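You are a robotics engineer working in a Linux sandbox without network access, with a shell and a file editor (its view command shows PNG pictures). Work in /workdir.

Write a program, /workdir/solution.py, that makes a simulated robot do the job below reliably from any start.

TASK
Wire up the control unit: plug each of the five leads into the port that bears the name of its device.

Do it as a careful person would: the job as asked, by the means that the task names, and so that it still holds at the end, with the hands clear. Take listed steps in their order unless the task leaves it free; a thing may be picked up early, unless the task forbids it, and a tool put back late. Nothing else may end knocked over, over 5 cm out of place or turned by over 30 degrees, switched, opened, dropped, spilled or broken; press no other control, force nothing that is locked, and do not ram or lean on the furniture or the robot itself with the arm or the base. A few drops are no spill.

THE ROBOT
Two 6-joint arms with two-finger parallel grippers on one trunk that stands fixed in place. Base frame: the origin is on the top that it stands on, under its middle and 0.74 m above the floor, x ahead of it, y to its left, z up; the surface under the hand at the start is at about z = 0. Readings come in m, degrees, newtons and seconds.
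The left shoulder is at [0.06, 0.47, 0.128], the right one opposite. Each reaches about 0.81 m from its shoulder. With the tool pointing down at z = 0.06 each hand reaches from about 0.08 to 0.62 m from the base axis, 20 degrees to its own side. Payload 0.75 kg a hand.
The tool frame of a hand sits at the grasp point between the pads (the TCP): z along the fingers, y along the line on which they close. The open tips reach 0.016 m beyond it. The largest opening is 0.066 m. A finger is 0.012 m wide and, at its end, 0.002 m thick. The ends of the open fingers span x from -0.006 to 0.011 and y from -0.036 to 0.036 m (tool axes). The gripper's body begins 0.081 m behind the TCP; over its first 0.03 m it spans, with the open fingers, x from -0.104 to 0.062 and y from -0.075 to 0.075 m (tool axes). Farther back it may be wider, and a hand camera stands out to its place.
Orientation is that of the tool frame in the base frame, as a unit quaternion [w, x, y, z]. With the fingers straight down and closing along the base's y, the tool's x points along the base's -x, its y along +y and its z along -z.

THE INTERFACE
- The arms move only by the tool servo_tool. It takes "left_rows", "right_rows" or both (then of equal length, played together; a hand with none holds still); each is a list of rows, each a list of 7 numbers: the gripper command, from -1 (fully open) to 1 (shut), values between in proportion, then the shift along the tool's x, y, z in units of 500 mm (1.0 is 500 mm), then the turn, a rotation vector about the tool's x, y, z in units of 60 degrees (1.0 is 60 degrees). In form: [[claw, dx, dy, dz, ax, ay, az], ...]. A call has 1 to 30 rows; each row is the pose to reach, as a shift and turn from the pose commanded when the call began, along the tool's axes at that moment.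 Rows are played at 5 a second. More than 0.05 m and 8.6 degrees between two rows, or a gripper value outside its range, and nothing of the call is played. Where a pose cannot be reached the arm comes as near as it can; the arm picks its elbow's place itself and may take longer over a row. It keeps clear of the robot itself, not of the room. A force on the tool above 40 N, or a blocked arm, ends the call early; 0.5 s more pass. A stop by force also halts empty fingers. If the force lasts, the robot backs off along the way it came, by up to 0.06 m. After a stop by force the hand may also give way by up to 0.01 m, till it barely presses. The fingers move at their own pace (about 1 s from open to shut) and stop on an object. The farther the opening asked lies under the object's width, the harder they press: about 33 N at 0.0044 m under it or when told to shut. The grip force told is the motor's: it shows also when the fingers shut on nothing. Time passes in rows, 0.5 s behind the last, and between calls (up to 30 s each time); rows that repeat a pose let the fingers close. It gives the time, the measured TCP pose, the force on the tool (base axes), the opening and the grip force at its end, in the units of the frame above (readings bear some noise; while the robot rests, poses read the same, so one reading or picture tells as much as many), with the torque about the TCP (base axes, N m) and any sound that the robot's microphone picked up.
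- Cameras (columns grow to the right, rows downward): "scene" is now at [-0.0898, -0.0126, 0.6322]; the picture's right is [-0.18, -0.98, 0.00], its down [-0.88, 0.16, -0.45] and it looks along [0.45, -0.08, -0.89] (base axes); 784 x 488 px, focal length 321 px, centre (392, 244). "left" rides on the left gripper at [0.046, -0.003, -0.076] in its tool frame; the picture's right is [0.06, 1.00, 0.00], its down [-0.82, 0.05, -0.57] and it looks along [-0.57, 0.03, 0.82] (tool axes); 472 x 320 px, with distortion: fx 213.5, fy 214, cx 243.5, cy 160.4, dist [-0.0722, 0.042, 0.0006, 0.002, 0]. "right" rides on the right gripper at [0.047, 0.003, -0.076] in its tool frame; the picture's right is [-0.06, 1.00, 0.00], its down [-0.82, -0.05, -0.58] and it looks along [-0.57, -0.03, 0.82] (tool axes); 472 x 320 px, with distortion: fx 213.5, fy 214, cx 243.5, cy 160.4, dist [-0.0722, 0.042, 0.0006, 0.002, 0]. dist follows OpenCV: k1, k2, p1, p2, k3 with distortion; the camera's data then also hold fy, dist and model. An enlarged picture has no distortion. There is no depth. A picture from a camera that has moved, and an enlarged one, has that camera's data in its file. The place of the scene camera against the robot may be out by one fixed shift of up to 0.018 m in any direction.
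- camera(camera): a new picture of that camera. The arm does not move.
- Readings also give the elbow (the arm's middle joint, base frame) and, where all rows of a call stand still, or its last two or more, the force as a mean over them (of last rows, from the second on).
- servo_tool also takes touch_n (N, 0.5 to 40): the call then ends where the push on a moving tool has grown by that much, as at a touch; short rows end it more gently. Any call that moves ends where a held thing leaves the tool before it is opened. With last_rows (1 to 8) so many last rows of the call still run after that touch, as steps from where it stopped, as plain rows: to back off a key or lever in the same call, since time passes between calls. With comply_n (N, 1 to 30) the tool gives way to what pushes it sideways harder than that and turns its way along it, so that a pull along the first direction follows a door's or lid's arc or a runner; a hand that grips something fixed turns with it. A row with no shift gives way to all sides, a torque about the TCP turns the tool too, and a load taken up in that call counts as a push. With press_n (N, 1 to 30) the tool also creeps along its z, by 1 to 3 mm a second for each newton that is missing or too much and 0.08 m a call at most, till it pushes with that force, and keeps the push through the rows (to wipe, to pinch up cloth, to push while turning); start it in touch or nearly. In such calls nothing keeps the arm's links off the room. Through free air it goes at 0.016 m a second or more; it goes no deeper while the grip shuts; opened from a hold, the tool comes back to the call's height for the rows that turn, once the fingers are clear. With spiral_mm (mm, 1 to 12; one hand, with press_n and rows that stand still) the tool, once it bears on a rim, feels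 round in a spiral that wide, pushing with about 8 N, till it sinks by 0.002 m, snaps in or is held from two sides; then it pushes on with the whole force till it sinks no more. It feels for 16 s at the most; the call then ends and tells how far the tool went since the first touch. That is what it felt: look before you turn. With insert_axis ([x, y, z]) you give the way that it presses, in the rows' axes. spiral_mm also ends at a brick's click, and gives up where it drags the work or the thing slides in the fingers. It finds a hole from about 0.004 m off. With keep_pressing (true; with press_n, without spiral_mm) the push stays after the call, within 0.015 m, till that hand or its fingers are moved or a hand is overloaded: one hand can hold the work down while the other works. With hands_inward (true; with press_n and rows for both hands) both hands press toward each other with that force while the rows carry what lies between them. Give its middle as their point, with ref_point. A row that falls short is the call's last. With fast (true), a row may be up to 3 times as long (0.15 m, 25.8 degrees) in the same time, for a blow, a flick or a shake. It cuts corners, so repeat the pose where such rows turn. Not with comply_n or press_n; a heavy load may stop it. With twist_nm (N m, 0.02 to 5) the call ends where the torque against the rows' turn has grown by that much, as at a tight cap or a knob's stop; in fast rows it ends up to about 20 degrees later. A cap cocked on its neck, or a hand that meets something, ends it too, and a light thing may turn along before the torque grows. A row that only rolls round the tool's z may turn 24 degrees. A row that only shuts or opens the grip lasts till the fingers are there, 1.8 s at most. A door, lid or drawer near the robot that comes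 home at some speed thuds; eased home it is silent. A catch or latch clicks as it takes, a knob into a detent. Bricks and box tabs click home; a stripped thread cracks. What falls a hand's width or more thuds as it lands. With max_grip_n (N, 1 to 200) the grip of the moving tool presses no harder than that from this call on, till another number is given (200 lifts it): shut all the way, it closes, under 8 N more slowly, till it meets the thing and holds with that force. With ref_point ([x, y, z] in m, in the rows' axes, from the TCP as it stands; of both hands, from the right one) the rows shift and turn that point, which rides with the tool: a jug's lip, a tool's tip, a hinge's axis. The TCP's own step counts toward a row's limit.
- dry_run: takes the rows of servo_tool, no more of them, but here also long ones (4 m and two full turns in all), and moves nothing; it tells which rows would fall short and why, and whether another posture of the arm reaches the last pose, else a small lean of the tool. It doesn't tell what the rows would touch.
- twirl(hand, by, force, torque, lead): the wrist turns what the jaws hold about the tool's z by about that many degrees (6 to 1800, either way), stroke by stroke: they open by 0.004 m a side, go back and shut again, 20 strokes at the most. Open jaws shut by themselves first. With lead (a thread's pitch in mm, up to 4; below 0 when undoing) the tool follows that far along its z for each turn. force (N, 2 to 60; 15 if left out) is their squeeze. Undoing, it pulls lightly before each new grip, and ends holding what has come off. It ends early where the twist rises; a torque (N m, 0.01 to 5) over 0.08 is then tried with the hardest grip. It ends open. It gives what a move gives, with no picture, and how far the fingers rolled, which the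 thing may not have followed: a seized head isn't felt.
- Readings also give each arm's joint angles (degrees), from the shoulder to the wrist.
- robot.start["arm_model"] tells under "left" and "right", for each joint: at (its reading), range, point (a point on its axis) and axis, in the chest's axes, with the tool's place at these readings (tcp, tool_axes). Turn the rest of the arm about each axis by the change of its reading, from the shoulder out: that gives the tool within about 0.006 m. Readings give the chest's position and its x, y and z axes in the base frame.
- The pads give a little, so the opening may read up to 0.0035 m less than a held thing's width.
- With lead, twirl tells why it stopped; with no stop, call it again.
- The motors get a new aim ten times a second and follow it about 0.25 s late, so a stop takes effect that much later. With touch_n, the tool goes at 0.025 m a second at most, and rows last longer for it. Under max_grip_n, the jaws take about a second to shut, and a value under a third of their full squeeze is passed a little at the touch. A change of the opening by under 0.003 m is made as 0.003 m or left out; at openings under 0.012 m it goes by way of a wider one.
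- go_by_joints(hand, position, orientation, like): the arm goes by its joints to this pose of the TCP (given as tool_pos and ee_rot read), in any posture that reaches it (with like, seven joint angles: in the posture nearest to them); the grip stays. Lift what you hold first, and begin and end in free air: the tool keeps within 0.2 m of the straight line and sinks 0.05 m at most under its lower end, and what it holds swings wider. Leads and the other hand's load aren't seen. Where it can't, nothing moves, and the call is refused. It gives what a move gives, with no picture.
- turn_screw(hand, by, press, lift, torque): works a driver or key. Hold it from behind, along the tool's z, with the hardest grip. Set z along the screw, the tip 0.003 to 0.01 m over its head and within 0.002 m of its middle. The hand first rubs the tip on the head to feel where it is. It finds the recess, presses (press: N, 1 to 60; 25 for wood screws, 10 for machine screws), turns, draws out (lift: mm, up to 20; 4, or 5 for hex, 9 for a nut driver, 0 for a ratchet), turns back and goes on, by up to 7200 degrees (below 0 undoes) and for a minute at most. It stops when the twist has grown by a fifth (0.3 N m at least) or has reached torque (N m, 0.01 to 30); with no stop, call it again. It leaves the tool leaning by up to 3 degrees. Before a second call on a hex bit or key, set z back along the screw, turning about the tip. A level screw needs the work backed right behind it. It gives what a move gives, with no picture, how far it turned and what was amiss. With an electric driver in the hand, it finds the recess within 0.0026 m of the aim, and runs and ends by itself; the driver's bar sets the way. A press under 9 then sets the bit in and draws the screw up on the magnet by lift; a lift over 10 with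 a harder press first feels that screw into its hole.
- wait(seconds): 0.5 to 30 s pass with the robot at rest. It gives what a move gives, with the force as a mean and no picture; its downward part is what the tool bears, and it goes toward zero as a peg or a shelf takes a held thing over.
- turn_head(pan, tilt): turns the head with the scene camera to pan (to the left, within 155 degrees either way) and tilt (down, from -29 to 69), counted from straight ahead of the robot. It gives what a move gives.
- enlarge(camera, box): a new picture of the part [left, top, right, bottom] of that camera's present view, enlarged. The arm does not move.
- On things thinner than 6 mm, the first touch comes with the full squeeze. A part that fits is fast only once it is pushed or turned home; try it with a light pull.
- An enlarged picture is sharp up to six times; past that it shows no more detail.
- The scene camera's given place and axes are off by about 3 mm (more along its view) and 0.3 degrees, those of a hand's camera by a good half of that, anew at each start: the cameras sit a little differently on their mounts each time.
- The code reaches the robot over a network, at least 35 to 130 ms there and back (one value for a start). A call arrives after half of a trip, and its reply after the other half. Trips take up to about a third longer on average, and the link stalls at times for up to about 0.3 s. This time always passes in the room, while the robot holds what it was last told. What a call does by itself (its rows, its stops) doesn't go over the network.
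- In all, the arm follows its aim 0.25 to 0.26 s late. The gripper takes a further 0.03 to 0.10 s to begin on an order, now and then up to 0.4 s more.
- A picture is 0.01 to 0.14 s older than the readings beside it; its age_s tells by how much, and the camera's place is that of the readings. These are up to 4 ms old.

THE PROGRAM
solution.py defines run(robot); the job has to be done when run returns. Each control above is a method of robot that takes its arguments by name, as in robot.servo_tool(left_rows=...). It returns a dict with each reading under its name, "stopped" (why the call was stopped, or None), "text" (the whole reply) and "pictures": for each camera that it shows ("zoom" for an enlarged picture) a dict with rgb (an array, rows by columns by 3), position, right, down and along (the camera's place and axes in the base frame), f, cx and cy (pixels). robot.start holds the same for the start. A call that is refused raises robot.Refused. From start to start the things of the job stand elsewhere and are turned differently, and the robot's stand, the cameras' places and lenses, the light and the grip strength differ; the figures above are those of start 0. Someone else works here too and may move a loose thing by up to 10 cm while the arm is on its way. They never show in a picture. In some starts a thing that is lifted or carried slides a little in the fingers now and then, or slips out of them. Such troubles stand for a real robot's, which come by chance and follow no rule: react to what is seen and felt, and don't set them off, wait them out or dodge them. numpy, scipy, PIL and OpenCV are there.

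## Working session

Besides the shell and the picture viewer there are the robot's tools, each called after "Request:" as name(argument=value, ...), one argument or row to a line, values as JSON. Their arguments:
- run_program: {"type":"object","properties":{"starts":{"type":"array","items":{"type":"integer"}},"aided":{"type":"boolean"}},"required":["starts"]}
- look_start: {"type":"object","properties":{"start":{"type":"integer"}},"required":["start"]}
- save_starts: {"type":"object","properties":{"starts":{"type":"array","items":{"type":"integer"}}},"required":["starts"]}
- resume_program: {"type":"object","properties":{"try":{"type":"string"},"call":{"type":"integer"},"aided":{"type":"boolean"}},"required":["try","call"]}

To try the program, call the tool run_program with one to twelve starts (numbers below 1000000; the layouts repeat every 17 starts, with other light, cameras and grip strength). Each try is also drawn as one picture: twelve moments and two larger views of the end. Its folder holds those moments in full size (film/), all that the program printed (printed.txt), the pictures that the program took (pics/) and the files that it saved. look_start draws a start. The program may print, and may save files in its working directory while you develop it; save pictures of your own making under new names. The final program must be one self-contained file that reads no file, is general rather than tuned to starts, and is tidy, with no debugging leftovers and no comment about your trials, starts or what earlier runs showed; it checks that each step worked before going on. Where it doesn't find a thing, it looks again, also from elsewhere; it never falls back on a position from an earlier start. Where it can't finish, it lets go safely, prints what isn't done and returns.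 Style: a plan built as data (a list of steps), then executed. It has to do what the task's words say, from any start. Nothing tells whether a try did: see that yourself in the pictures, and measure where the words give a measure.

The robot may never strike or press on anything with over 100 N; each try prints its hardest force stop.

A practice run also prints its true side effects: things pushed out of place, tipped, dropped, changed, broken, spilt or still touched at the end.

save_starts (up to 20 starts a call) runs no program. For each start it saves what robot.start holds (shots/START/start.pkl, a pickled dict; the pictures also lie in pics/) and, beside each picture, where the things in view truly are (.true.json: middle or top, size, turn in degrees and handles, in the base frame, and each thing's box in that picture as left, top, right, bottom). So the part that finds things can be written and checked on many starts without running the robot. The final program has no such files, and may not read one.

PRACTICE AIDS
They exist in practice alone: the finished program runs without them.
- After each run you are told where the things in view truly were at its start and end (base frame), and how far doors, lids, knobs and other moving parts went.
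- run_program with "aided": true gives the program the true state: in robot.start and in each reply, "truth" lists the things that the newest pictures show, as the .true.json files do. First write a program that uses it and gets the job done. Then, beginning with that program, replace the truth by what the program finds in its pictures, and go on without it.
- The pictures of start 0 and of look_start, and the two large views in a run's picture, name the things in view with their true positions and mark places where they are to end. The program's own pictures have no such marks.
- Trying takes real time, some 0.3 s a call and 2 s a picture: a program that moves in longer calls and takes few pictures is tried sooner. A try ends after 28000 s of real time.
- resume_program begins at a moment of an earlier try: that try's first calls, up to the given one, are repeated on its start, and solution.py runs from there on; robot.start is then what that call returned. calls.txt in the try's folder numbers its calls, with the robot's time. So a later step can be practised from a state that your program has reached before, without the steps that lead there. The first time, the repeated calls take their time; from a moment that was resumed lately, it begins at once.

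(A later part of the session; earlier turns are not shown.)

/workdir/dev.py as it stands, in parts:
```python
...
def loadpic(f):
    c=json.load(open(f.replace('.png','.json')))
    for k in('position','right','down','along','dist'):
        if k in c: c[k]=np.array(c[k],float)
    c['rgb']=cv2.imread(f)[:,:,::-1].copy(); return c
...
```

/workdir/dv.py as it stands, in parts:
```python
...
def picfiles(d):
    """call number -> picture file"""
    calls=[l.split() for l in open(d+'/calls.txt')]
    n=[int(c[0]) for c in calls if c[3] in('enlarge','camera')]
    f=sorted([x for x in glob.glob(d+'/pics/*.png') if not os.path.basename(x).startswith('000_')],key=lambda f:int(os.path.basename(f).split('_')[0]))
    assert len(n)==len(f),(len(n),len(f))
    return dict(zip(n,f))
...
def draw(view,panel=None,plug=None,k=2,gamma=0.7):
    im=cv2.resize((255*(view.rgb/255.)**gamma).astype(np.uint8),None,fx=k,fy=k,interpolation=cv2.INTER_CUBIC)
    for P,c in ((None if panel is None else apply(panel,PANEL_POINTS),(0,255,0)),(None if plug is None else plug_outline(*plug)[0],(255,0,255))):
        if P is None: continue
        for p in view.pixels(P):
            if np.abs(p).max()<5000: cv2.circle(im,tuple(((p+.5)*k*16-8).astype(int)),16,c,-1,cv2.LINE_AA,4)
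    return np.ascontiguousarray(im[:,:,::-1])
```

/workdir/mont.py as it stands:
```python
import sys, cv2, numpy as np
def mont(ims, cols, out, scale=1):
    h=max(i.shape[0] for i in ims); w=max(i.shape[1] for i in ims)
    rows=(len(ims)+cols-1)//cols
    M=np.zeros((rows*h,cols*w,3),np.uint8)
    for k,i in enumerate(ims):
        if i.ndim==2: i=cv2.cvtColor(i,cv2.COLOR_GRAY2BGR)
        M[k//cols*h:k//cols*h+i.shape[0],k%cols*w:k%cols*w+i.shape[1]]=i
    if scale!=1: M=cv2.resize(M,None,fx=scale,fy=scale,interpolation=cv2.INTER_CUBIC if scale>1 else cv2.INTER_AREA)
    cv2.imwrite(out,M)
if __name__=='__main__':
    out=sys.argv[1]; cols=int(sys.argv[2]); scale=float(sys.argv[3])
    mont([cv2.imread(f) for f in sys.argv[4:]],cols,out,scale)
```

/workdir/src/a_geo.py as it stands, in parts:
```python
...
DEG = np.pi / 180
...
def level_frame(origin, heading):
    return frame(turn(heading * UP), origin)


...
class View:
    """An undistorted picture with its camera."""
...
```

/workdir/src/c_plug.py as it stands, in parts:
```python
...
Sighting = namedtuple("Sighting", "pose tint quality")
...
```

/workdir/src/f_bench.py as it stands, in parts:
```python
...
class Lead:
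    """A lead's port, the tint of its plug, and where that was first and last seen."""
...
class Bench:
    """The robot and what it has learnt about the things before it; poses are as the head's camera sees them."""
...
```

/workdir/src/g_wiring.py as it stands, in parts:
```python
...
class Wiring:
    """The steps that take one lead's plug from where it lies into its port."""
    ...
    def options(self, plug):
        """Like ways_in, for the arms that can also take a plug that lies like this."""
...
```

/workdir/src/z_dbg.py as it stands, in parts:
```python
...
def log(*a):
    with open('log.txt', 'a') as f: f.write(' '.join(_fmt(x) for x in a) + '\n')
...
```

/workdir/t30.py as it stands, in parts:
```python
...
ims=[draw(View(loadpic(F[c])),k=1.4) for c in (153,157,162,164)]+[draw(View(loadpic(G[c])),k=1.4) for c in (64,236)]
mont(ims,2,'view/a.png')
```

```bash
cd /workdir && for s in 3 4 5 9; do echo "=== $s"; grep -v "held\|follow\|boot" runs/014_start$s/log.txt | cut -c1-150 | grep -B9 -m2 "TROUBLE"; done
```

```text
=== 3
-- 4 lay_out 230 283.30
arm left 0.16 5.00 [13.0 21.7 -1.8]
-- 4 pick 230 283.30
near (([-3.8 4.2 -0.7] [-0.14 -0.15 0.02] 0.75))
 down [-1.1 -1.9 23.1] z 7.50 [0.4 -0.8 2.0]
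 down [-0.4 1.7 11.0] z 7.16 [-1.0 -1.4 3.0]
 down [0.2 6.1 3.7] z 7.06 [-3.4 0.3 10.0]
 down [0.8 6.2 4.0] z 6.85 [-2.5 1.2 8.1]
 down [1.2 6.2 4.1] z 7.07 [-1.5 1.1 6.1]
TROUBLE the fingers do not get down beside its plug
--
-- 4 lay_out 252 332.60
arm left 0.19 5.00 [13.0 21.7 -1.8]
-- 4 pick 252 332.60
near (([-3.2 3.6 -2.2] [-0.03 0.12 0.31] 0.79))
 down [-2.6 -1.7 19.2] z 8.37 [0.5 -1.7 2.5]
 down [-1.8 -1.9 11.2] z 6.38 [0.4 1.1 1.7]
 down [-0.8 -1.3 1.6] z 7.37 [-5.1 4.3 9.2]
 down [3.9 0.5 3.0] z 7.45 [1.2 -1.2 3.8]
 down [-1.6 -0.8 1.8] z 7.40 [-3.7 4.6 4.3]
TROUBLE the fingers do not get down beside its plug
=== 4
-- 3 lay_out 63 82.40
arm left 0.04 0.00 [0.00 0.00 0.00]
-- 3 pick 63 82.40
near (([2.9 8.4 -9.1] [-1.00 -0.55 0.18] 0.83))
 down [-2.1 -4.8 23.3] z 1.17 [0.5 -0.4 1.8]
 down [-1.1 -0.5 11.0] z 1.79 [-0.70 0.00 1.40]
 down [-0.8 -1.7 2.9] z 1.71 [-5.8 3.2 10.8]
 down [1.5 -1.0 3.0] z 1.75 [-2.0 0.5 6.4]
 down [0.7 -3.2 3.3] z 1.59 [-0.6 0.9 4.9]
TROUBLE the fingers do not get down beside its plug
--
-- 3 lay_out 85 114.90
arm left 0.03 0.00 [0.00 0.00 0.00]
-- 3 pick 85 114.90
near (([3.0 8.5 -9.0] [-1.01 -0.55 0.19] 0.83))
 down [-2.5 -5.4 24.6] z 0.94 [0.0 -0.4 1.8]
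 down [-0.4 -0.6 11.1] z 1.53 [0.5 -0.8 2.6]
 down [-0.8 -1.9 3.0] z 1.63 [-7.2 4.5 14.2]
 down [0.4 -0.7 3.0] z 1.92 [-4.8 5.4 7.7]
 down [1.0 -2.5 3.2] z 1.60 [-3.6 2.9 8.0]
TROUBLE the fingers do not get down beside its plug
=== 5
-- 3 lay_out 63 81.50
arm left 0.00 0.00 [0.00 0.00 0.00]
-- 3 pick 63 81.50
near (([8.3 -5.2 -3.9] [-0.93 -0.40 0.32] 0.86))
 down [-1.1 -2.0 22.3] z 4.56 [0.1 -2.0 1.1]
 down [0.4 0.7 12.9] z 4.60 [0.4 -1.4 1.9]
 down [0.8 -0.8 5.3] z 4.19 [-9.1 10.3 19.0]
 down [0.4 -1.3 5.2] z 4.45 [-5.5 7.1 12.8]
 down [1.1 -2.0 5.5] z 4.19 [-3.5 1.8 10.9]
TROUBLE the fingers do not get down beside its plug
--
-- 3 lay_out 85 113.00
arm left 0.00 0.00 [0.00 0.00 0.00]
-- 3 pick 85 113.00
near (([8.3 -5.1 -4.1] [-0.91 -0.39 0.30] 0.83))
 down [-1.7 -1.4 24.0] z 4.71 [-0.30 -0.70 1.20]
 down [2.2 0.3 11.6] z 4.71 [-0.30 -0.90 1.50]
 down [2.3 -0.4 5.1] z 4.31 [-6.0 8.2 17.1]
 down [0.3 -2.5 5.3] z 4.18 [-6.3 5.3 11.1]
 down [0.9 -2.1 5.3] z 4.39 [-4.1 4.5 11.2]
TROUBLE the fingers do not get down beside its plug
=== 9
-- 3 lay_out 70 85.10
arm left 0.00 0.00 [0.00 0.00 0.00]
-- 3 pick 70 85.10
near (([9.4 -3.6 0.2] [-1.00 -0.52 0.23] 0.88))
 down [0.7 0.3 25.5] z 8.48 [0.00 0.60 1.20]
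 down [1.6 0.7 10.9] z 8.41 [0.00 -0.60 1.20]
 down [0.9 -0.4 1.7] z 8.24 [-2.9 4.1 8.0]
 down [0.2 -1.5 1.9] z 8.19 [-0.2 -0.9 3.7]
 down [0.9 -1.4 2.0] z 8.06 [-0.6 -1.2 2.8]
TROUBLE the fingers do not get down beside its plug
--
-- 3 lay_out 92 116.30
arm left 0.00 0.00 [0.00 0.00 0.00]
-- 3 pick 92 116.30
near (([9.7 -3.8 0.2] [-1.00 -0.52 0.21] 0.86))
 down [1.5 0.0 25.3] z 8.54 [0.2 -1.1 1.6]
 down [1.8 0.4 10.9] z 8.29 [0.60 -0.40 1.50]
 down [1.0 -0.5 1.6] z 8.30 [-2.9 2.8 6.1]
 down [0.1 -0.5 1.7] z 8.29 [-0.6 -0.1 4.1]
 down [0.8 -0.8 1.6] z 8.33 [-2.6 2.8 6.4]
TROUBLE the fingers do not get down beside its plug
```

```bash
cd /workdir && cat > t32.py <<'E'
import sys,glob,re
for d in sorted(glob.glob('runs/%s_start*'%sys.argv[1]),key=lambda d:int(d.split('start')[1])):
    out=None
    for l in open(d+'/log.txt'):
        w=l.split()
        if l.startswith('--') and 'seat' in l: print(out) if out else 0; out='%s p%s'%(d[5:],w[1])
        elif out is None: continue
        elif l.startswith(' variant'): out+=' | v%s %s'%(w[1],w[2][0])
        elif l.startswith('  press') and '| v' in out: out+=' %s:'%w[1]
        elif l.startswith('  in '): out+=('' if out.endswith(':') else ' =')+'%.1f'%float(w[1])
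        elif 'heard' in l: out+=' *'+re.search(r'heard: (\w+)',l)[1]
        elif l.startswith('--') or l.startswith('TROUBLE'): print(out,'TROUBLE' if l[0]=='T' else ''); out=None
E
python3 t32.py 014
```

```text
014_start2 p1 | v0 r 9:7.0 *snap 12:11.8 =11.6 
014_start2 p3 | v2 l 9:7.6 12:10.4 *snap 15:12.0 =12.0 
014_start2 p0 | v2 r 9:6.8 12:8.2 *snap 15:11.8 =11.8 
014_start2 p2 | v1 l 9:6.0 12:7.2 15:7.8 18:10.0 *snap 21:12.0 =12.0 
014_start2 p4 | v0 l 9:6.6 *snap 12:11.8 =11.8 
014_start3 p1 | v0 r 9:7.6 *snap 12:12.0 =12.0 
014_start3 p3 | v2 l 9:6.8 12:8.4 *snap 15:12.0 =11.8 
014_start3 p0 | v2 r 9:7.2 12:9.4 *snap 15:11.8 =11.6 
014_start3 p2 | v1 l 9:5.6 12:7.2 15:8.4 *snap 18:11.8 =11.8 
014_start3 p4 | v0 l 9:7.4 *snap 12:11.8 =12.0 
014_start4 p1 | v2 r 9:7.2 *snap 12:11.8 =11.8 
014_start4 p0 | v1 r 9:7.0 12:8.0 *snap 15:11.8 =11.8 
014_start5 p1 | v0 r 9:7.6 *snap 12:11.8 =11.8 
014_start5 p0 | v2 r 9:7.8 *snap 12:11.0 15:11.6 =11.6 
014_start6 p1 | v2 l 9:7.0 *snap 12:11.6 =11.6 
014_start6 p3 | v1 l 9:6.0 12:7.2 15:8.0 *snap 18:11.8 =12.0 
014_start6 p0 | v1 r 9:6.8 *snap 12:11.8 =11.8 
014_start6 p2 | v0 l 9:7.4 12:9.6 15:10.4 *snap 18:10.6 21:10.6 21:11.0 24:11.0 24:11.2 =11.0 =11.0 =11.0 =11.0 | v0 l 9:11.8 =12.0 
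014_start6 p4 | v2 l 9:6.6 12:8.2 *snap 15:11.8 =11.8 
014_start7 p1 | v1 r 9:6.2 12:7.6 15:8.2 *snap 18:12.0 =12.0 
014_start7 p3 | v0 l 9:6.6 *snap 12:12.0 =11.8 
014_start7 p0 | v0 r 9:6.8 *snap 12:11.0 15:11.8 =11.8 
014_start7 p2 | v2 l 9:7.0 *snap 12:12.2 =12.0 
014_start7 p4 | v1 l 9:5.8 12:7.6 *snap 15:11.6 =11.6 
014_start8 p1 | v2 r 9:7.8 *snap 12:12.0 =12.0 
014_start8 p3 | v1 l 9:7.0 12:10.2 *snap 15:12.0 =12.0 
014_start8 p0 | v1 r 9:7.2 12:10.0 *snap 15:11.8 =12.0 
014_start8 p2 | v0 l 9:7.0 12:9.4 15:10.6 *snap 18:11.0 21:11.2 21:11.4 24:11.6 =11.2 
014_start8 p4 | v2 l 9:7.0 12:8.6 *snap 15:11.8 =12.0 
014_start9 p1 | v1 r 9:6.4 12:7.6 15:8.2 *snap 18:12.0 =12.2 
014_start9 p0 | v0 r 9:7.8 *snap 12:11.8 =11.6 
014_start9 p2 | v2 r 9:7.2 *snap 12:12.2 =12.2 
014_start9 p3 | v0 l 9:7.6 12:7.8 15:8.4 18:8.4 21:8.6 21:8.6 24:8.8 24:8.8 =8.6 =8.6 =8.8 =8.6 | v0 l 9:8.6 12:8.6 15:8.8 18:8.8 21:8.6 21:8.6 24:8.4 24:8.0 =8.0 =8.0 =8.2 =8.2 | v0 l 9:8.4 12:8.4 15:8.4 18:8.6 21:8.6 21:8.6 24:8.4 24:8.2 =8.2 =8.2 =8.2 =8.2 TROUBLE
014_start9 p3 | v0 l 9:8.2 12:8.4 15:8.4 18:8.0 21:8.0 21:8.0 24:8.0 24:7.6 =7.8 =7.8 =8.0 =8.2 | v0 l 9:8.2 12:8.6 15:8.6 18:8.6 21:8.6 21:8.6 24:8.2 24:8.2 =8.0 =8.2 =8.2 =8.2 | v0 l 9:8.4 12:8.4 15:8.6 18:8.6 21:8.6 21:8.4 24:8.2 24:8.0 =8.0 =8.0 =8.0 =8.2 TROUBLE
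014_start9 p3 | v0 l 9:8.2 12:8.0 15:8.0 18:7.8 21:7.8 21:7.8 24:7.6 24:7.6 =7.6 =7.6 =7.8 =8.2 | v0 l 9:8.2 12:8.6 15:8.6 18:8.8 21:8.8 21:8.6 24:8.2 24:8.2 =8.0 =8.0 =8.2 =8.6 | v0 l 9:8.6 12:8.8 15:8.8 18:8.8 21:9.0 21:8.8 24:8.6 24:8.2 =8.4 =8.4 =8.2 =8.4 TROUBLE
```

```bash
cd /workdir && grep -n "^--" runs/014_start9/log.txt | grep -A12 " 3 carry" | head -30; grep "^-- 2" runs/014_start6/log.txt runs/014_start8/log.txt | grep "seat\|withdraw"
```

```text
299:-- 3 carry 326 427.30
305:-- 3 enter 334 438.50
314:-- 3 seat 347 447.80
415:-- 3 let_go 422 550.90
416:-- 3 return_to_port 427 560.30
420:-- 3 regrip 433 569.20
427:-- 3 seat 439 572.80
528:-- 3 let_go 514 676.50
529:-- 4 find 519 685.70
531:-- 4 lay_out 520 685.70
533:-- 4 pick 520 685.70
547:-- 4 let_go 536 707.90
548:-- 4 find 541 717.40
runs/014_start6/log.txt:-- 2 seat 200 243.60
runs/014_start6/log.txt:-- 2 withdraw 230 284.50
runs/014_start8/log.txt:-- 2 seat 202 234.70
runs/014_start8/log.txt:-- 2 withdraw 219 260.70
```

```bash
cd /workdir && cat > show.py <<'E'
from dv import *
ims=[]
for a in sys.argv[2:]:
    run,cs=a.split(':'); d=glob.glob('runs/%s_start%s'%tuple(run.split('_')))[0]; F=picfiles(d)
    for c in cs.split(','):
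        c=min(F,key=lambda k:abs(k-int(c)+0.1)); v=View(loadpic(F[c])); im=draw(v,k=660/v.size[0])
        cv2.putText(im,'%s:%d'%(run,c),(5,20),0,0.6,(0,255,255),2); ims.append(im)
mont(ims,int(sys.argv[1]),'view/a.png')
E
python3 show.py 2 014_9:329,340,349,367 014_6:216 014_8:215
```

```text
(no output)
```

View /workdir/view/a.png

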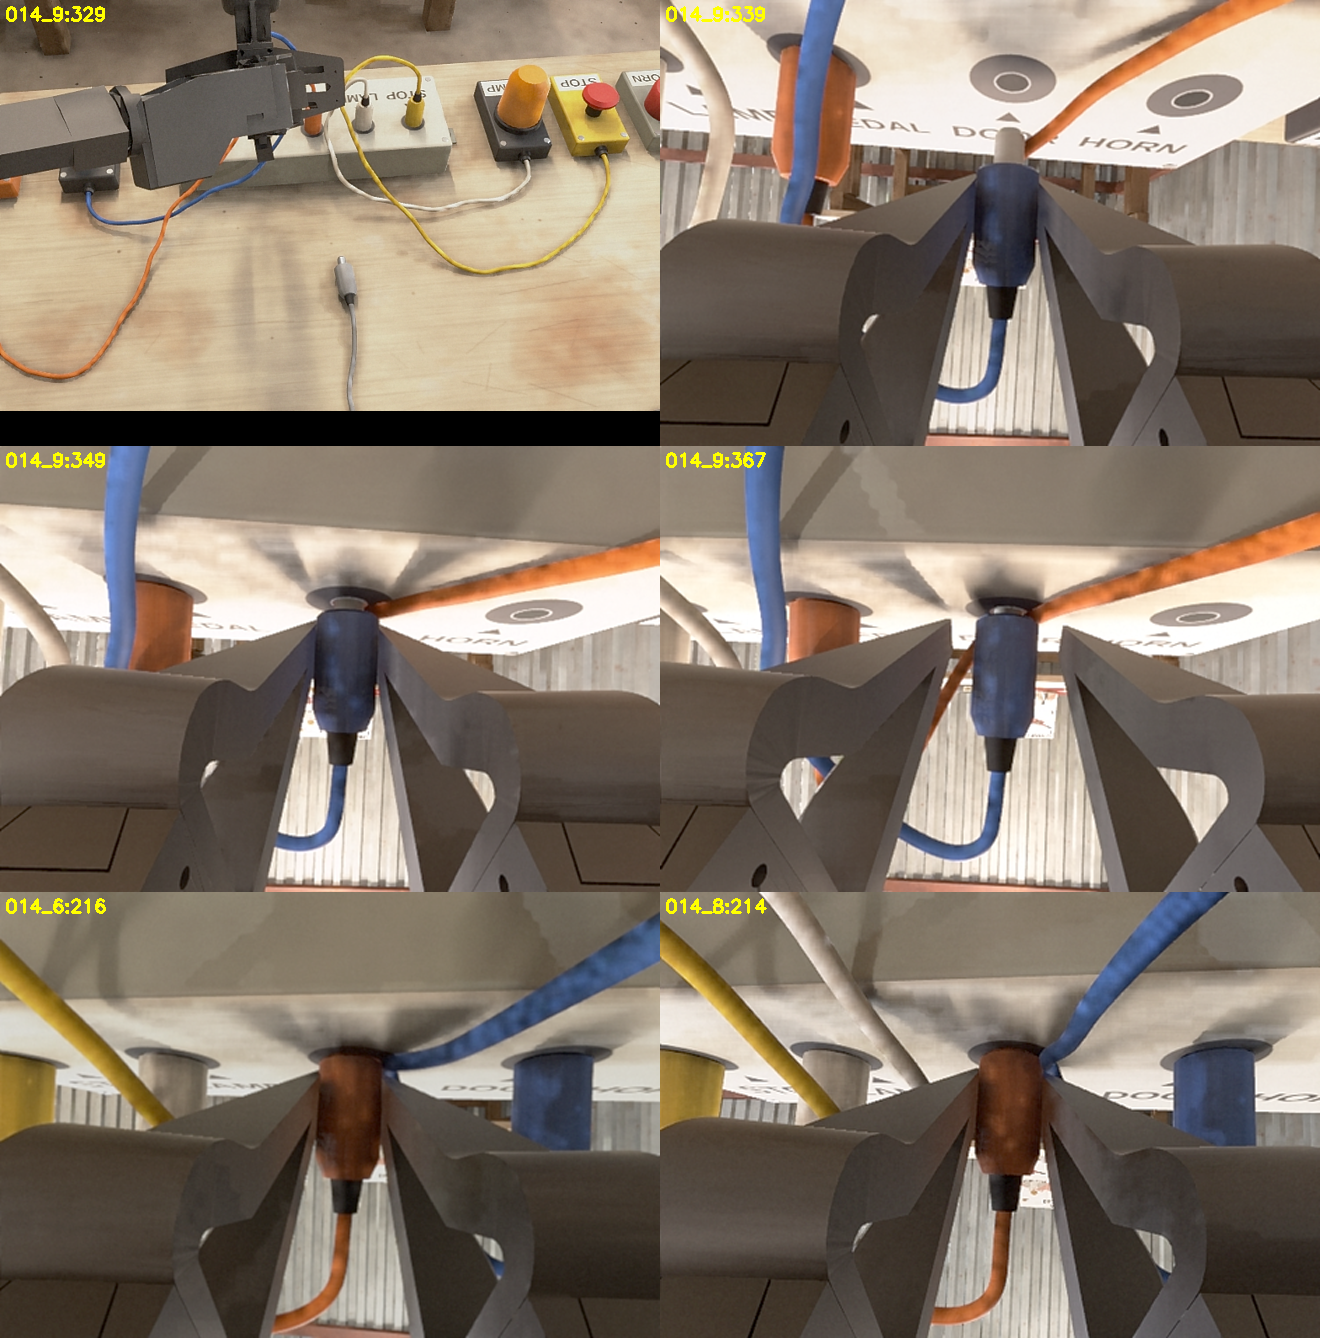

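```bash
cd /workdir && cat > insp.py <<'E'
from dv import *
ims=[]
for a in sys.argv[2:]:
    d=glob.glob('runs/%s_start%s'%tuple(a.split('_')))[0]; F=picfiles(d)
    for l in open(d+'/log.txt'):
        if l.startswith('--') and 'inspect' in l:
            c=int(l.split()[3])+1; v=View(loadpic(F[c])); im=draw(v,k=400/v.size[0],gamma=1)[10:220]
            cv2.putText(im,'%s:%d'%(a,c),(5,20),0,0.5,(0,0,255),1); ims.append(im)
    while len(ims)%5: ims.append(ims[-1]*0)
mont(ims,int(sys.argv[1]),'view/a.png')
E
python3 insp.py 5 014_2 014_3 014_6 014_7 014_8 014_9
```

```text
(no output)
```

View /workdir/view/a.png

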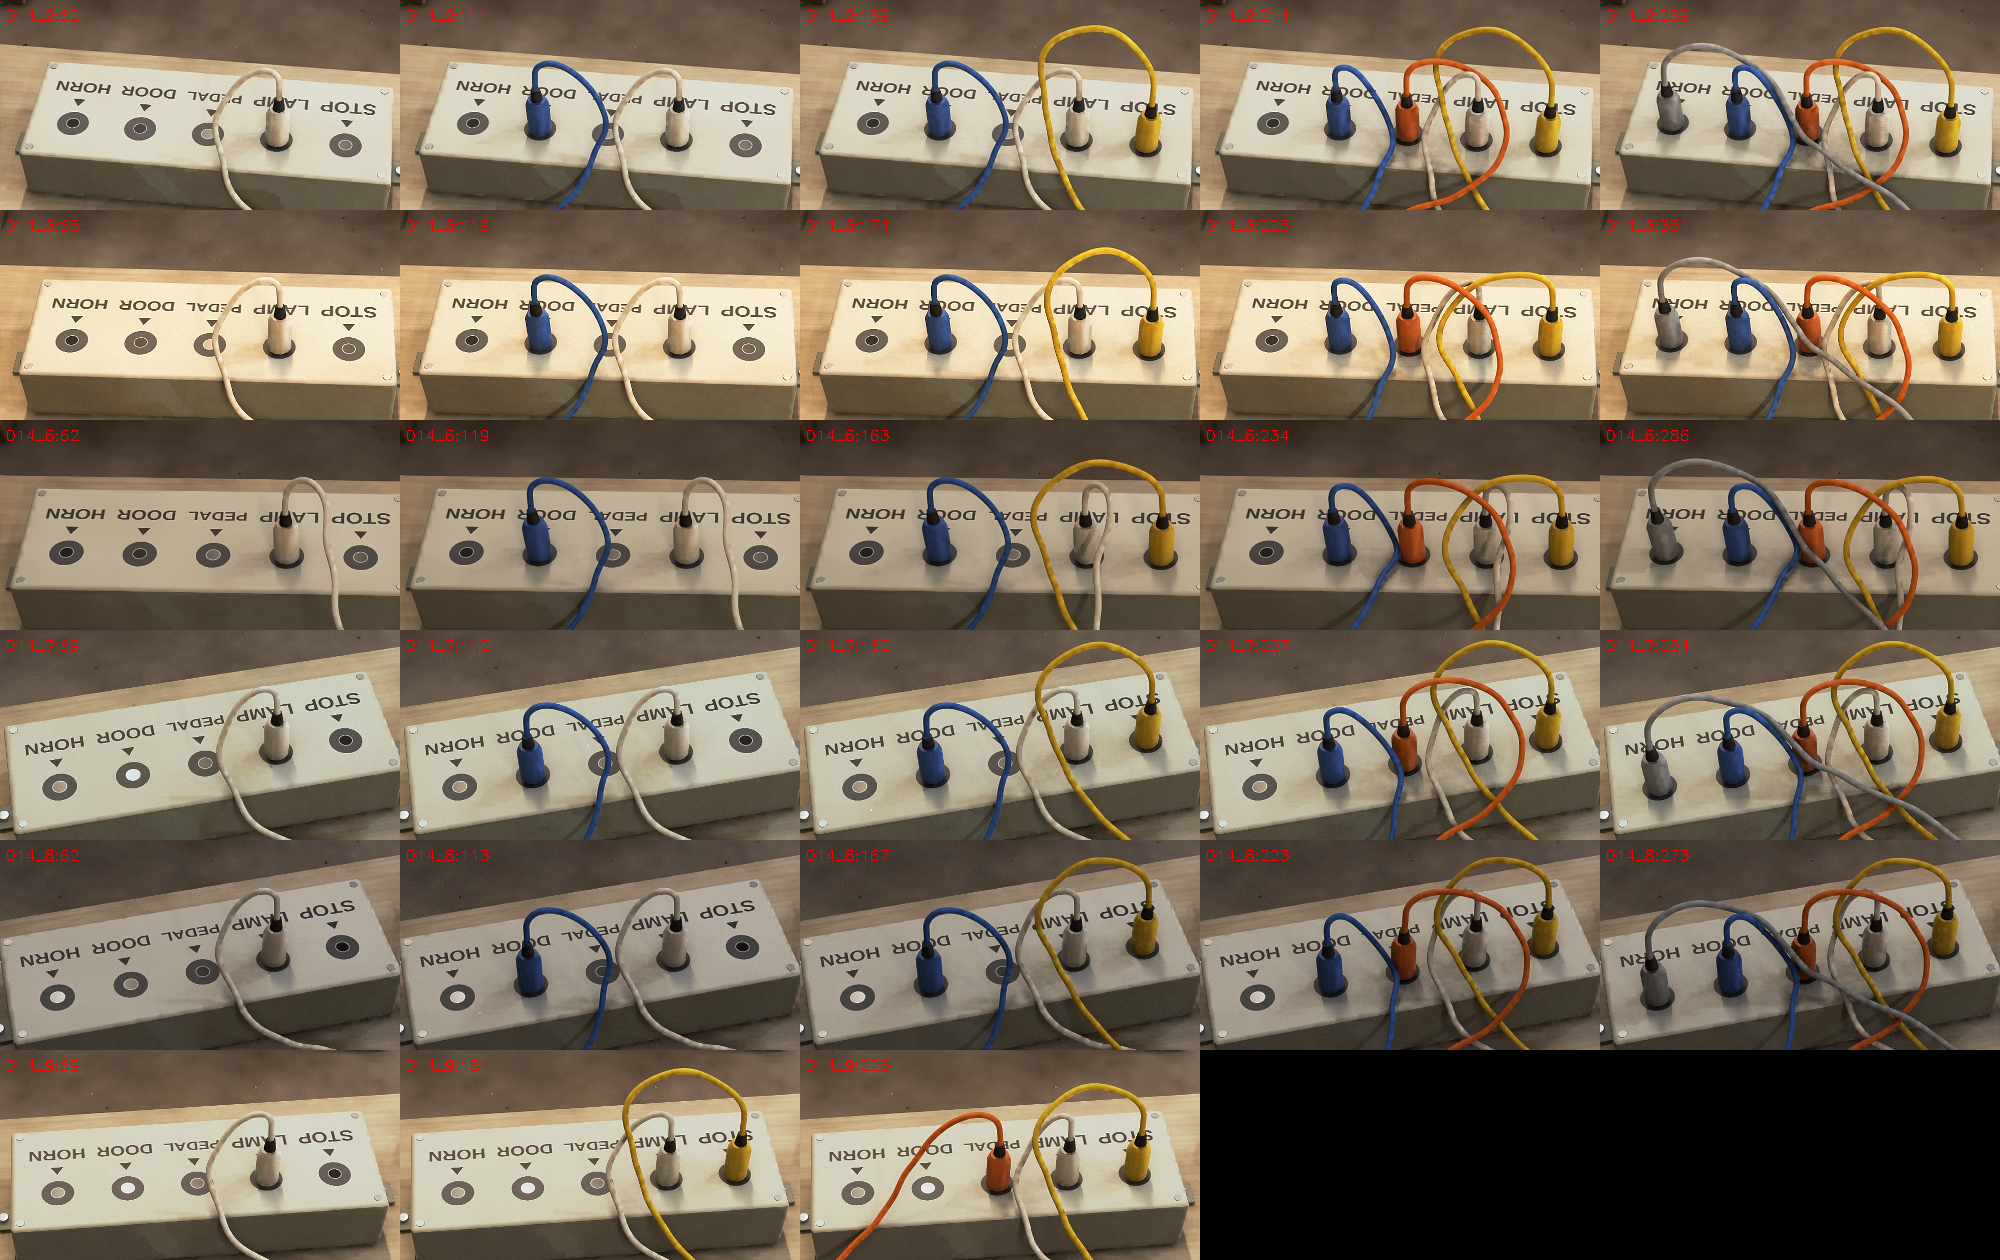

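```bash
cd /workdir && python3 show.py 3 014_3:229,232,237,239,252,254,261,276,283 && cv2=1 python3 -c "
import cv2; i=cv2.imread('view/a.png'); cv2.imwrite('view/a.png',cv2.resize(i,None,fx=.8,fy=.8,interpolation=cv2.INTER_AREA))"; grep -v "held\|boot" runs/014_start3/log.txt | sed -n '/-- 4 find/,$p' | cut -c1-120 | head -75
```

```text
-- 4 find 225 283.30
plug [365.3 73.5 9.3] 2.25 [-0.12 -0.17 0.04] 0.71 moved 0.30
-- 4 lay_out 230 283.30
arm left 0.16 5.00 [13.0 21.7 -1.8]
-- 4 pick 230 283.30
near (([-3.8 4.2 -0.7] [-0.14 -0.15 0.02] 0.75))
  follow 0.96
  follow 0.98
 down [-1.1 -1.9 23.1] z 7.50 [0.4 -0.8 2.0]
  follow 1.00
 down [-0.4 1.7 11.0] z 7.16 [-1.0 -1.4 3.0]
  follow 0.93
 down [0.2 6.1 3.7] z 7.06 [-3.4 0.3 10.0]
  follow 0.90
 down [0.8 6.2 4.0] z 6.85 [-2.5 1.2 8.1]
  follow 0.96
 down [1.2 6.2 4.1] z 7.07 [-1.5 1.1 6.1]
TROUBLE the fingers do not get down beside its plug
-- 4 let_go 246 322.30
-- 4 find 251 332.60
plug [362.8 46.7 9.5] -9.17 [-0.08 0.06 0.27] 0.78 moved 26.90
-- 4 lay_out 252 332.60
arm left 0.19 5.00 [13.0 21.7 -1.8]
-- 4 pick 252 332.60
near (([-3.2 3.6 -2.2] [-0.03 0.12 0.31] 0.79))
  follow 0.84
  follow 0.91
 down [-2.6 -1.7 19.2] z 8.37 [0.5 -1.7 2.5]
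  follow 0.91
 down [-1.8 -1.9 11.2] z 6.38 [0.4 1.1 1.7]
  follow 0.97
 down [-0.8 -1.3 1.6] z 7.37 [-5.1 4.3 9.2]
  follow 0.96
 down [3.9 0.5 3.0] z 7.45 [1.2 -1.2 3.8]
  follow 0.91
 down [-1.6 -0.8 1.8] z 7.40 [-3.7 4.6 4.3]
TROUBLE the fingers do not get down beside its plug
-- 4 let_go 268 357.60
-- 4 find 273 368.10
plug [363.1 46.6 9.5] -9.73 [-0.10 0.03 0.24] 0.82 moved 0.36
-- 4 lay_out 274 368.10
arm left 0.21 5.00 [13.0 21.7 -1.8]
-- 4 pick 274 368.10
near (([-2.7 3.7 -1.1] [-0.05 0.10 0.31] 0.81))
  follow 0.93
  follow 0.94
 down [-1.5 -2.9 24.1] z 6.91 [0.2 -0.2 1.8]
  follow 0.99
 down [-0.3 -0.4 11.9] z 7.18 [0.20 -1.30 1.50]
  follow 0.97
 down [0.5 -0.6 1.7] z 7.50 [-3.5 1.3 7.2]
  follow 0.97
 down [1.0 -0.5 1.5] z 7.50 [-4.2 5.8 5.2]
  follow 0.96
 down [1.1 -1.3 1.5] z 7.67 [-1.5 1.0 3.6]
TROUBLE the fingers do not get down beside its plug
-- 4 let_go 290 392.30
-- 4 find 295 402.80
plug [362.7 46.5 9.6] -9.48 [-0.10 0.02 0.22] 0.82 moved 0.41
-- 4 lay_out 296 402.80
arm left 0.20 5.00 [13.0 21.7 -1.8]
-- 4 pick 296 402.80
near (([-2.4 4.0 -1.3] [-0.06 0.08 0.25] 0.82))
  follow 0.93
  follow 0.94
 down [-0.8 0.1 22.5] z 7.46 [-0.2 -1.8 2.7]
  follow 0.99
 down [-0.2 -2.0 10.1] z 7.35 [0.3 -1.1 2.9]
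  follow 0.99
 down [-0.5 -1.7 1.6] z 7.44 [-3.8 3.0 9.0]
  follow 0.99
 down [0.8 -1.7 3.1] z 7.24 [-0.7 -1.0 2.5]
  follow 1.00
 down [2.0 -1.4 1.4] z 7.56 [0.9 -1.0 3.1]
 shut 17.50 28.70 [-0.4 0.4 4.8]
```

View /workdir/view/a.png

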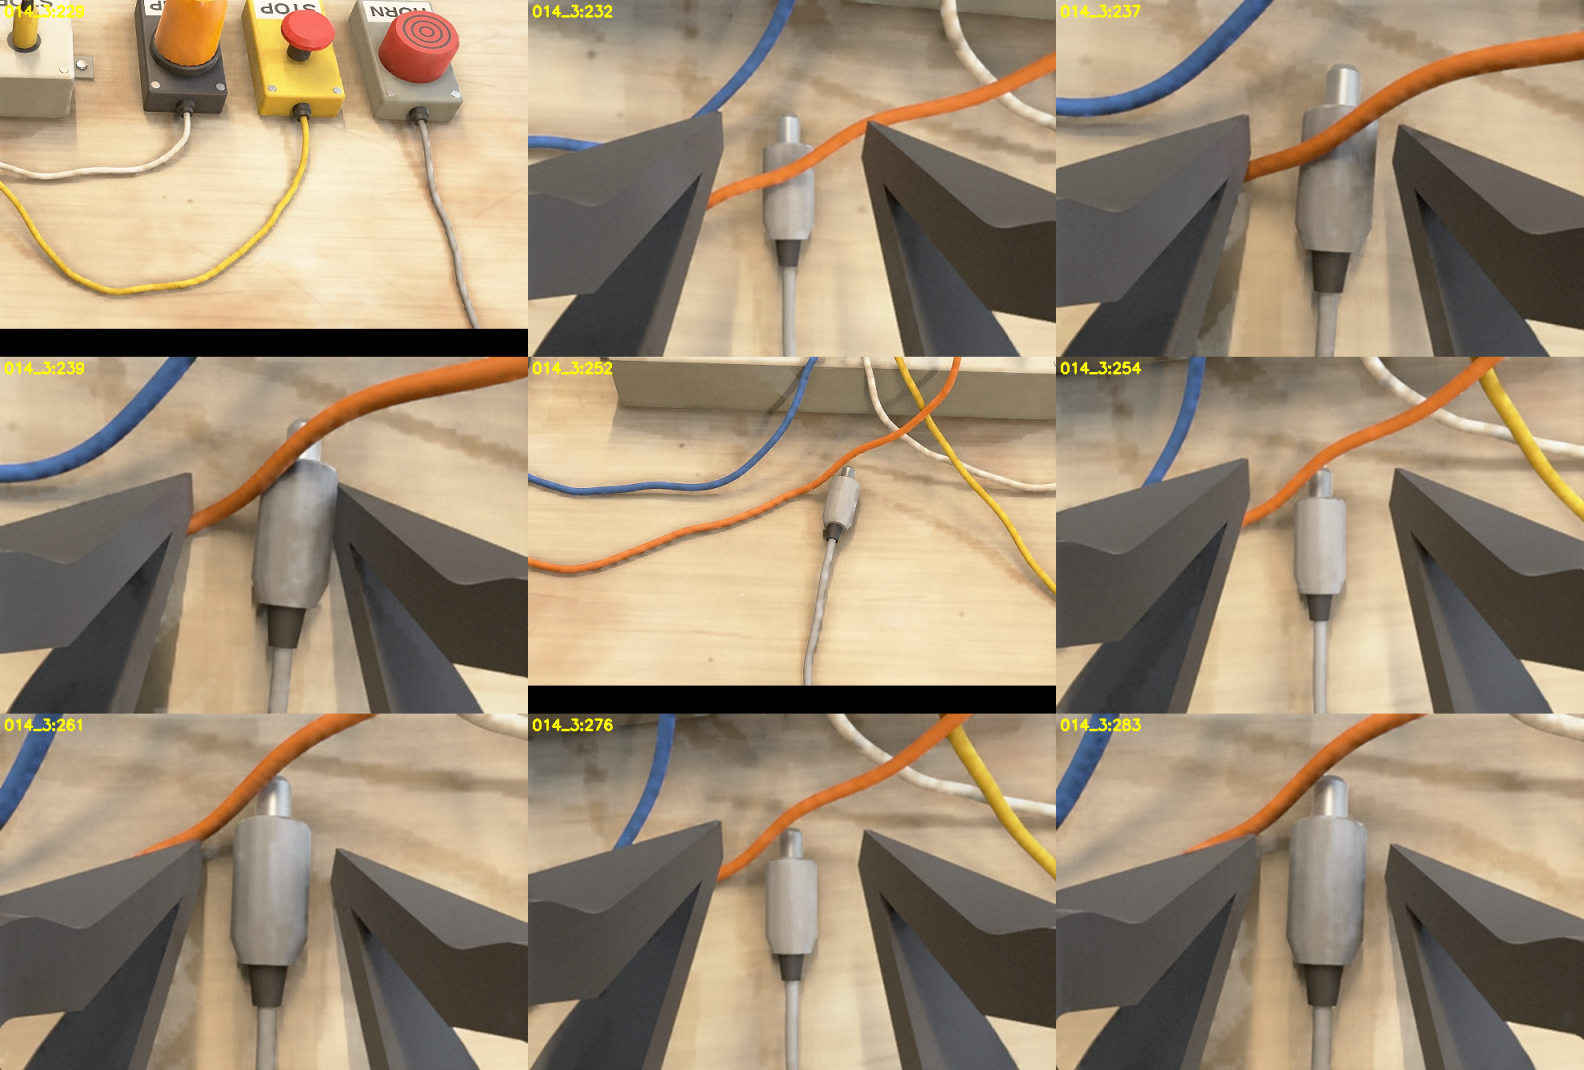

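```bash
cd /workdir && cat t23.py | head -40; python3 - <<'E'
import pickle,json,glob
s=pickle.load(open('/workdir/shots/0/start.pkl','rb')); print(s['arm_model']['left']['range']); print(glob.glob('/workdir/shots/0/*')+glob.glob('/workdir/shots/0/*/*'))
u=pickle.load(open('/workdir/units.pkl','rb')); print(type(u), u[0] if not isinstance(u,dict) else list(u.items())[0])
E
```

```text
from dv import *
class R: pass
r=R(); r.start=pickle.load(open('shots/0/start.pkl','rb')); link=Link(r); arms=[Arm(link,s) for s in('left','right')]
print(arms[0].limits/DEG)
GRASP=tool_pose([-4*MM,0,5.8*MM],0,38*DEG,np.pi)
seeds=[np.array(x)*DEG for x in ([70,28,100,-50,50,-75],[55,15,90,0,90,-110],[40,15,100,40,80,-110],[50,10,80,0,120,0],[50,10,80,-40,110,0],[55,15,90,0,60,110],[40,15,100,40,80,110])]
H=np.arange(-180,180,15)
print('          ',' '.join('%4d'%h for h in H))
for x,y in ((0.2,0),(0.3,0),(0.4,0),(0.48,0),(0.25,0.15),(0.4,0.15),(0.3,0.3)):
  for arm in arms:
    row=[]
    for h in H:
        o='   .'
        for k,s in enumerate(seeds):
            try: q=arm.solve(level_frame([x,y,0.01],h*DEG)@GRASP,s); arm.solve(level_frame([x,y,0.12],h*DEG)@GRASP,q); o='%4d'%(q[5]/DEG) if k else '%3d*'%(q[5]/DEG/10); break
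            except Trouble: pass
        row.append(o)
    print('%.2f %.2f'%(x,y),arm.side[0],' '.join(row))
[[-175.0, 175.0], [-104.0, 70.0], [0.0, 0.0], [2.0, 178.0], [-175.0, 175.0], [-105.0, 126.0], [-175.0, 175.0]]
['/workdir/shots/0/start.pkl', '/workdir/shots/0/pics', '/workdir/shots/0/pics/000_scene.png', '/workdir/shots/0/pics/000_left.json', '/workdir/shots/0/pics/000_left.png', '/workdir/shots/0/pics/000_scene.json', '/workdir/shots/0/pics/000_scene.true.json', '/workdir/shots/0/pics/000_right.true.json', '/workdir/shots/0/pics/000_right.png', '/workdir/shots/0/pics/000_left.true.json', '/workdir/shots/0/pics/000_right.json']
<class 'dict'> (17, (array([0.45083057, 0.01858619, 0.05      ]), np.float64(0.2128748137904156), np.float64(0.05667964314947638)))
```

```bash
cd /workdir && cat > t33.py <<'E'
from dv import *
def log(*a): pass
exec(open('src/f_bench.py').read()+open('src/g_wiring.py').read())
class R: pass
U=pickle.load(open('units.pkl','rb'))
print(sorted(U))
ports=dict(yellow=0,white=1,orange=2,blue=3,grey=4)
for s in range(17):
    r=R(); r.start=pickle.load(open('shots/%d/start.pkl'%s,'rb')); b=Bench(r)
    T={}
    for f in glob.glob('shots/%d/pics/*.true.json'%s):
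        j=json.load(open(f))
        if s==0 and 'scene' in f: print(str(j)[:300])
        for t in (j if isinstance(j,list) else j['things']): T[t['name']]=t
    k=next((k for k in U if k%17==s),None)
    if k is None: continue
    b.head=np.eye(4); b.panel=level_frame(U[k][0],U[k][1])
    row='%2d %s %3.0f'%(s,U[k][0][:2],U[k][1]/DEG)
    for c in ('white','blue','yellow','orange','grey'):
        t=T.get(c+' plug')
        if not t: row+=' | %s ?        '%c[0]; continue
        pose=level_frame(t['middle'],(t['turn']-90)*DEG) if 'turn' in t else None
        w=Wiring(b,Lead(ports[c],Sighting(pose,0,1)))
        o=w.options(pose)
        row+=' | %s'%c[0]+''.join(' %s%4.1f'%(a.side[0],min([x[0] for x in o if x[1] is a],default=99)) for a in b.arms)
    print(row)
E
python3 t33.py
```

```text
[17, 18, 19, 20, 21, 22, 23, 24, 25, 26, 27, 28]
{'time_s': 0.0, 'things': [{'name': 'grey lead', 'centre': [0.231, -0.268, 0.003], 'corners': [[0.21, -0.428, 0.002], [0.493, -0.392, 0.012], [0.277, -0.034, 0.009], [0.116, -0.068, 0.002]], 'top_z': 0.012, 'box': [375, 138, 555, 298]}, {'name': 'grey plug', 'centre': [0.302, -0.026, 0.009], 'size':Traceback (most recent call last):
  File "/workdir/t33.py", line 24, in <module>
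    o=w.options(pose)
  File "<string>", line 240, in options
ValueError: matmul: Input operand 1 does not have enough dimensions (has 0, gufunc core with signature (n?,k),(k,m?)->(n?,m?) requires 1)
```

```bash
cd /workdir && python3 -c "
import json; print(json.load(open('shots/0/pics/000_scene.true.json'))['things'][1])"
```

```text
{'name': 'grey plug', 'centre': [0.302, -0.026, 0.009], 'size': [0.019, 0.019, 0.056], 'yaw': 107.0, 'tilt': 90, 'foot_top_z': [-0.001, 0.02], 'box': [364, 211, 377, 231]}
```

```bash
cd /workdir && sed -i "s/pose=level_frame(t\['middle'\],(t\['turn'\]-90)\*DEG) if 'turn' in t else None/pose=level_frame(t['centre'],(t['yaw']-90)*DEG)/; /print(str(j)/d" t33.py && python3 t33.py
```

```text
[17, 18, 19, 20, 21, 22, 23, 24, 25, 26, 27, 28]
 0 [0.45 0.02]  12 | w l99.0 r 1.3 | b l 0.0 r 1.2 | y l99.0 r 0.7 | o l 0.2 r 0.0 | g l 0.9 r 3.8
 1 [0.45 0.03]   9 | w l99.0 r 0.1 | b l 0.0 r99.0 | y l11.7 r 0.1 | o l 0.0 r 0.2 | g l 0.0 r 7.1
 2 [0.46 0.03]  -6 | w l 3.6 r 0.0 | b l 3.0 r99.0 | y l 1.8 r 0.0 | o l 0.8 r99.0 | g l 0.1 r99.0
 3 [0.49 0.07]  -3 | w l 2.5 r 0.9 | b l 0.5 r99.0 | y l 1.0 r 0.0 | o l 0.0 r99.0 | g l 0.2 r99.0
 4 [0.49 0.02]   1 | w l99.0 r 0.0 | b l 0.1 r99.0 | y l 9.4 r 0.0 | o l 0.1 r 3.2 | g l 0.0 r99.0
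 5 [ 0.51 -0.01]   3 | w l99.0 r 0.1 | b l 0.0 r99.0 | y l99.0 r 0.1 | o l 1.1 r10.5 | g l 0.3 r 8.1
 6 [0.51 0.05]  -1 | w l 0.8 r 0.6 | b l 1.4 r99.0 | y l 3.2 r 0.6 | o l 0.0 r99.0 | g l 0.1 r99.0
 7 [0.44 0.02]  12 | w l99.0 r 1.5 | b l 0.0 r99.0 | y l11.8 r 0.1 | o l 0.1 r 0.4 | g l 0.0 r 4.0
 8 [0.46 0.03]  14 | w l99.0 r 2.0 | b l 0.0 r99.0 | y l99.0 r 0.3 | o l 0.2 r 0.2 | g l 0.2 r 5.3
 9 [ 0.49 -0.02]   6 | w l99.0 r 2.5 | b l 0.0 r 6.7 | y l99.0 r 1.1 | o l 1.3 r 0.0 | g l 1.2 r 3.9
10 [ 0.5  -0.01]   8 | w l99.0 r 1.2 | b l 0.0 r 2.1 | y l99.0 r 0.6 | o l 1.4 r 0.2 | g l 0.2 r 4.8
11 [0.47 0.01]  11 | w l99.0 r 0.6 | b l 0.0 r99.0 | y l99.0 r 0.2 | o l 0.5 r 0.0 | g l 0.0 r 3.7
```

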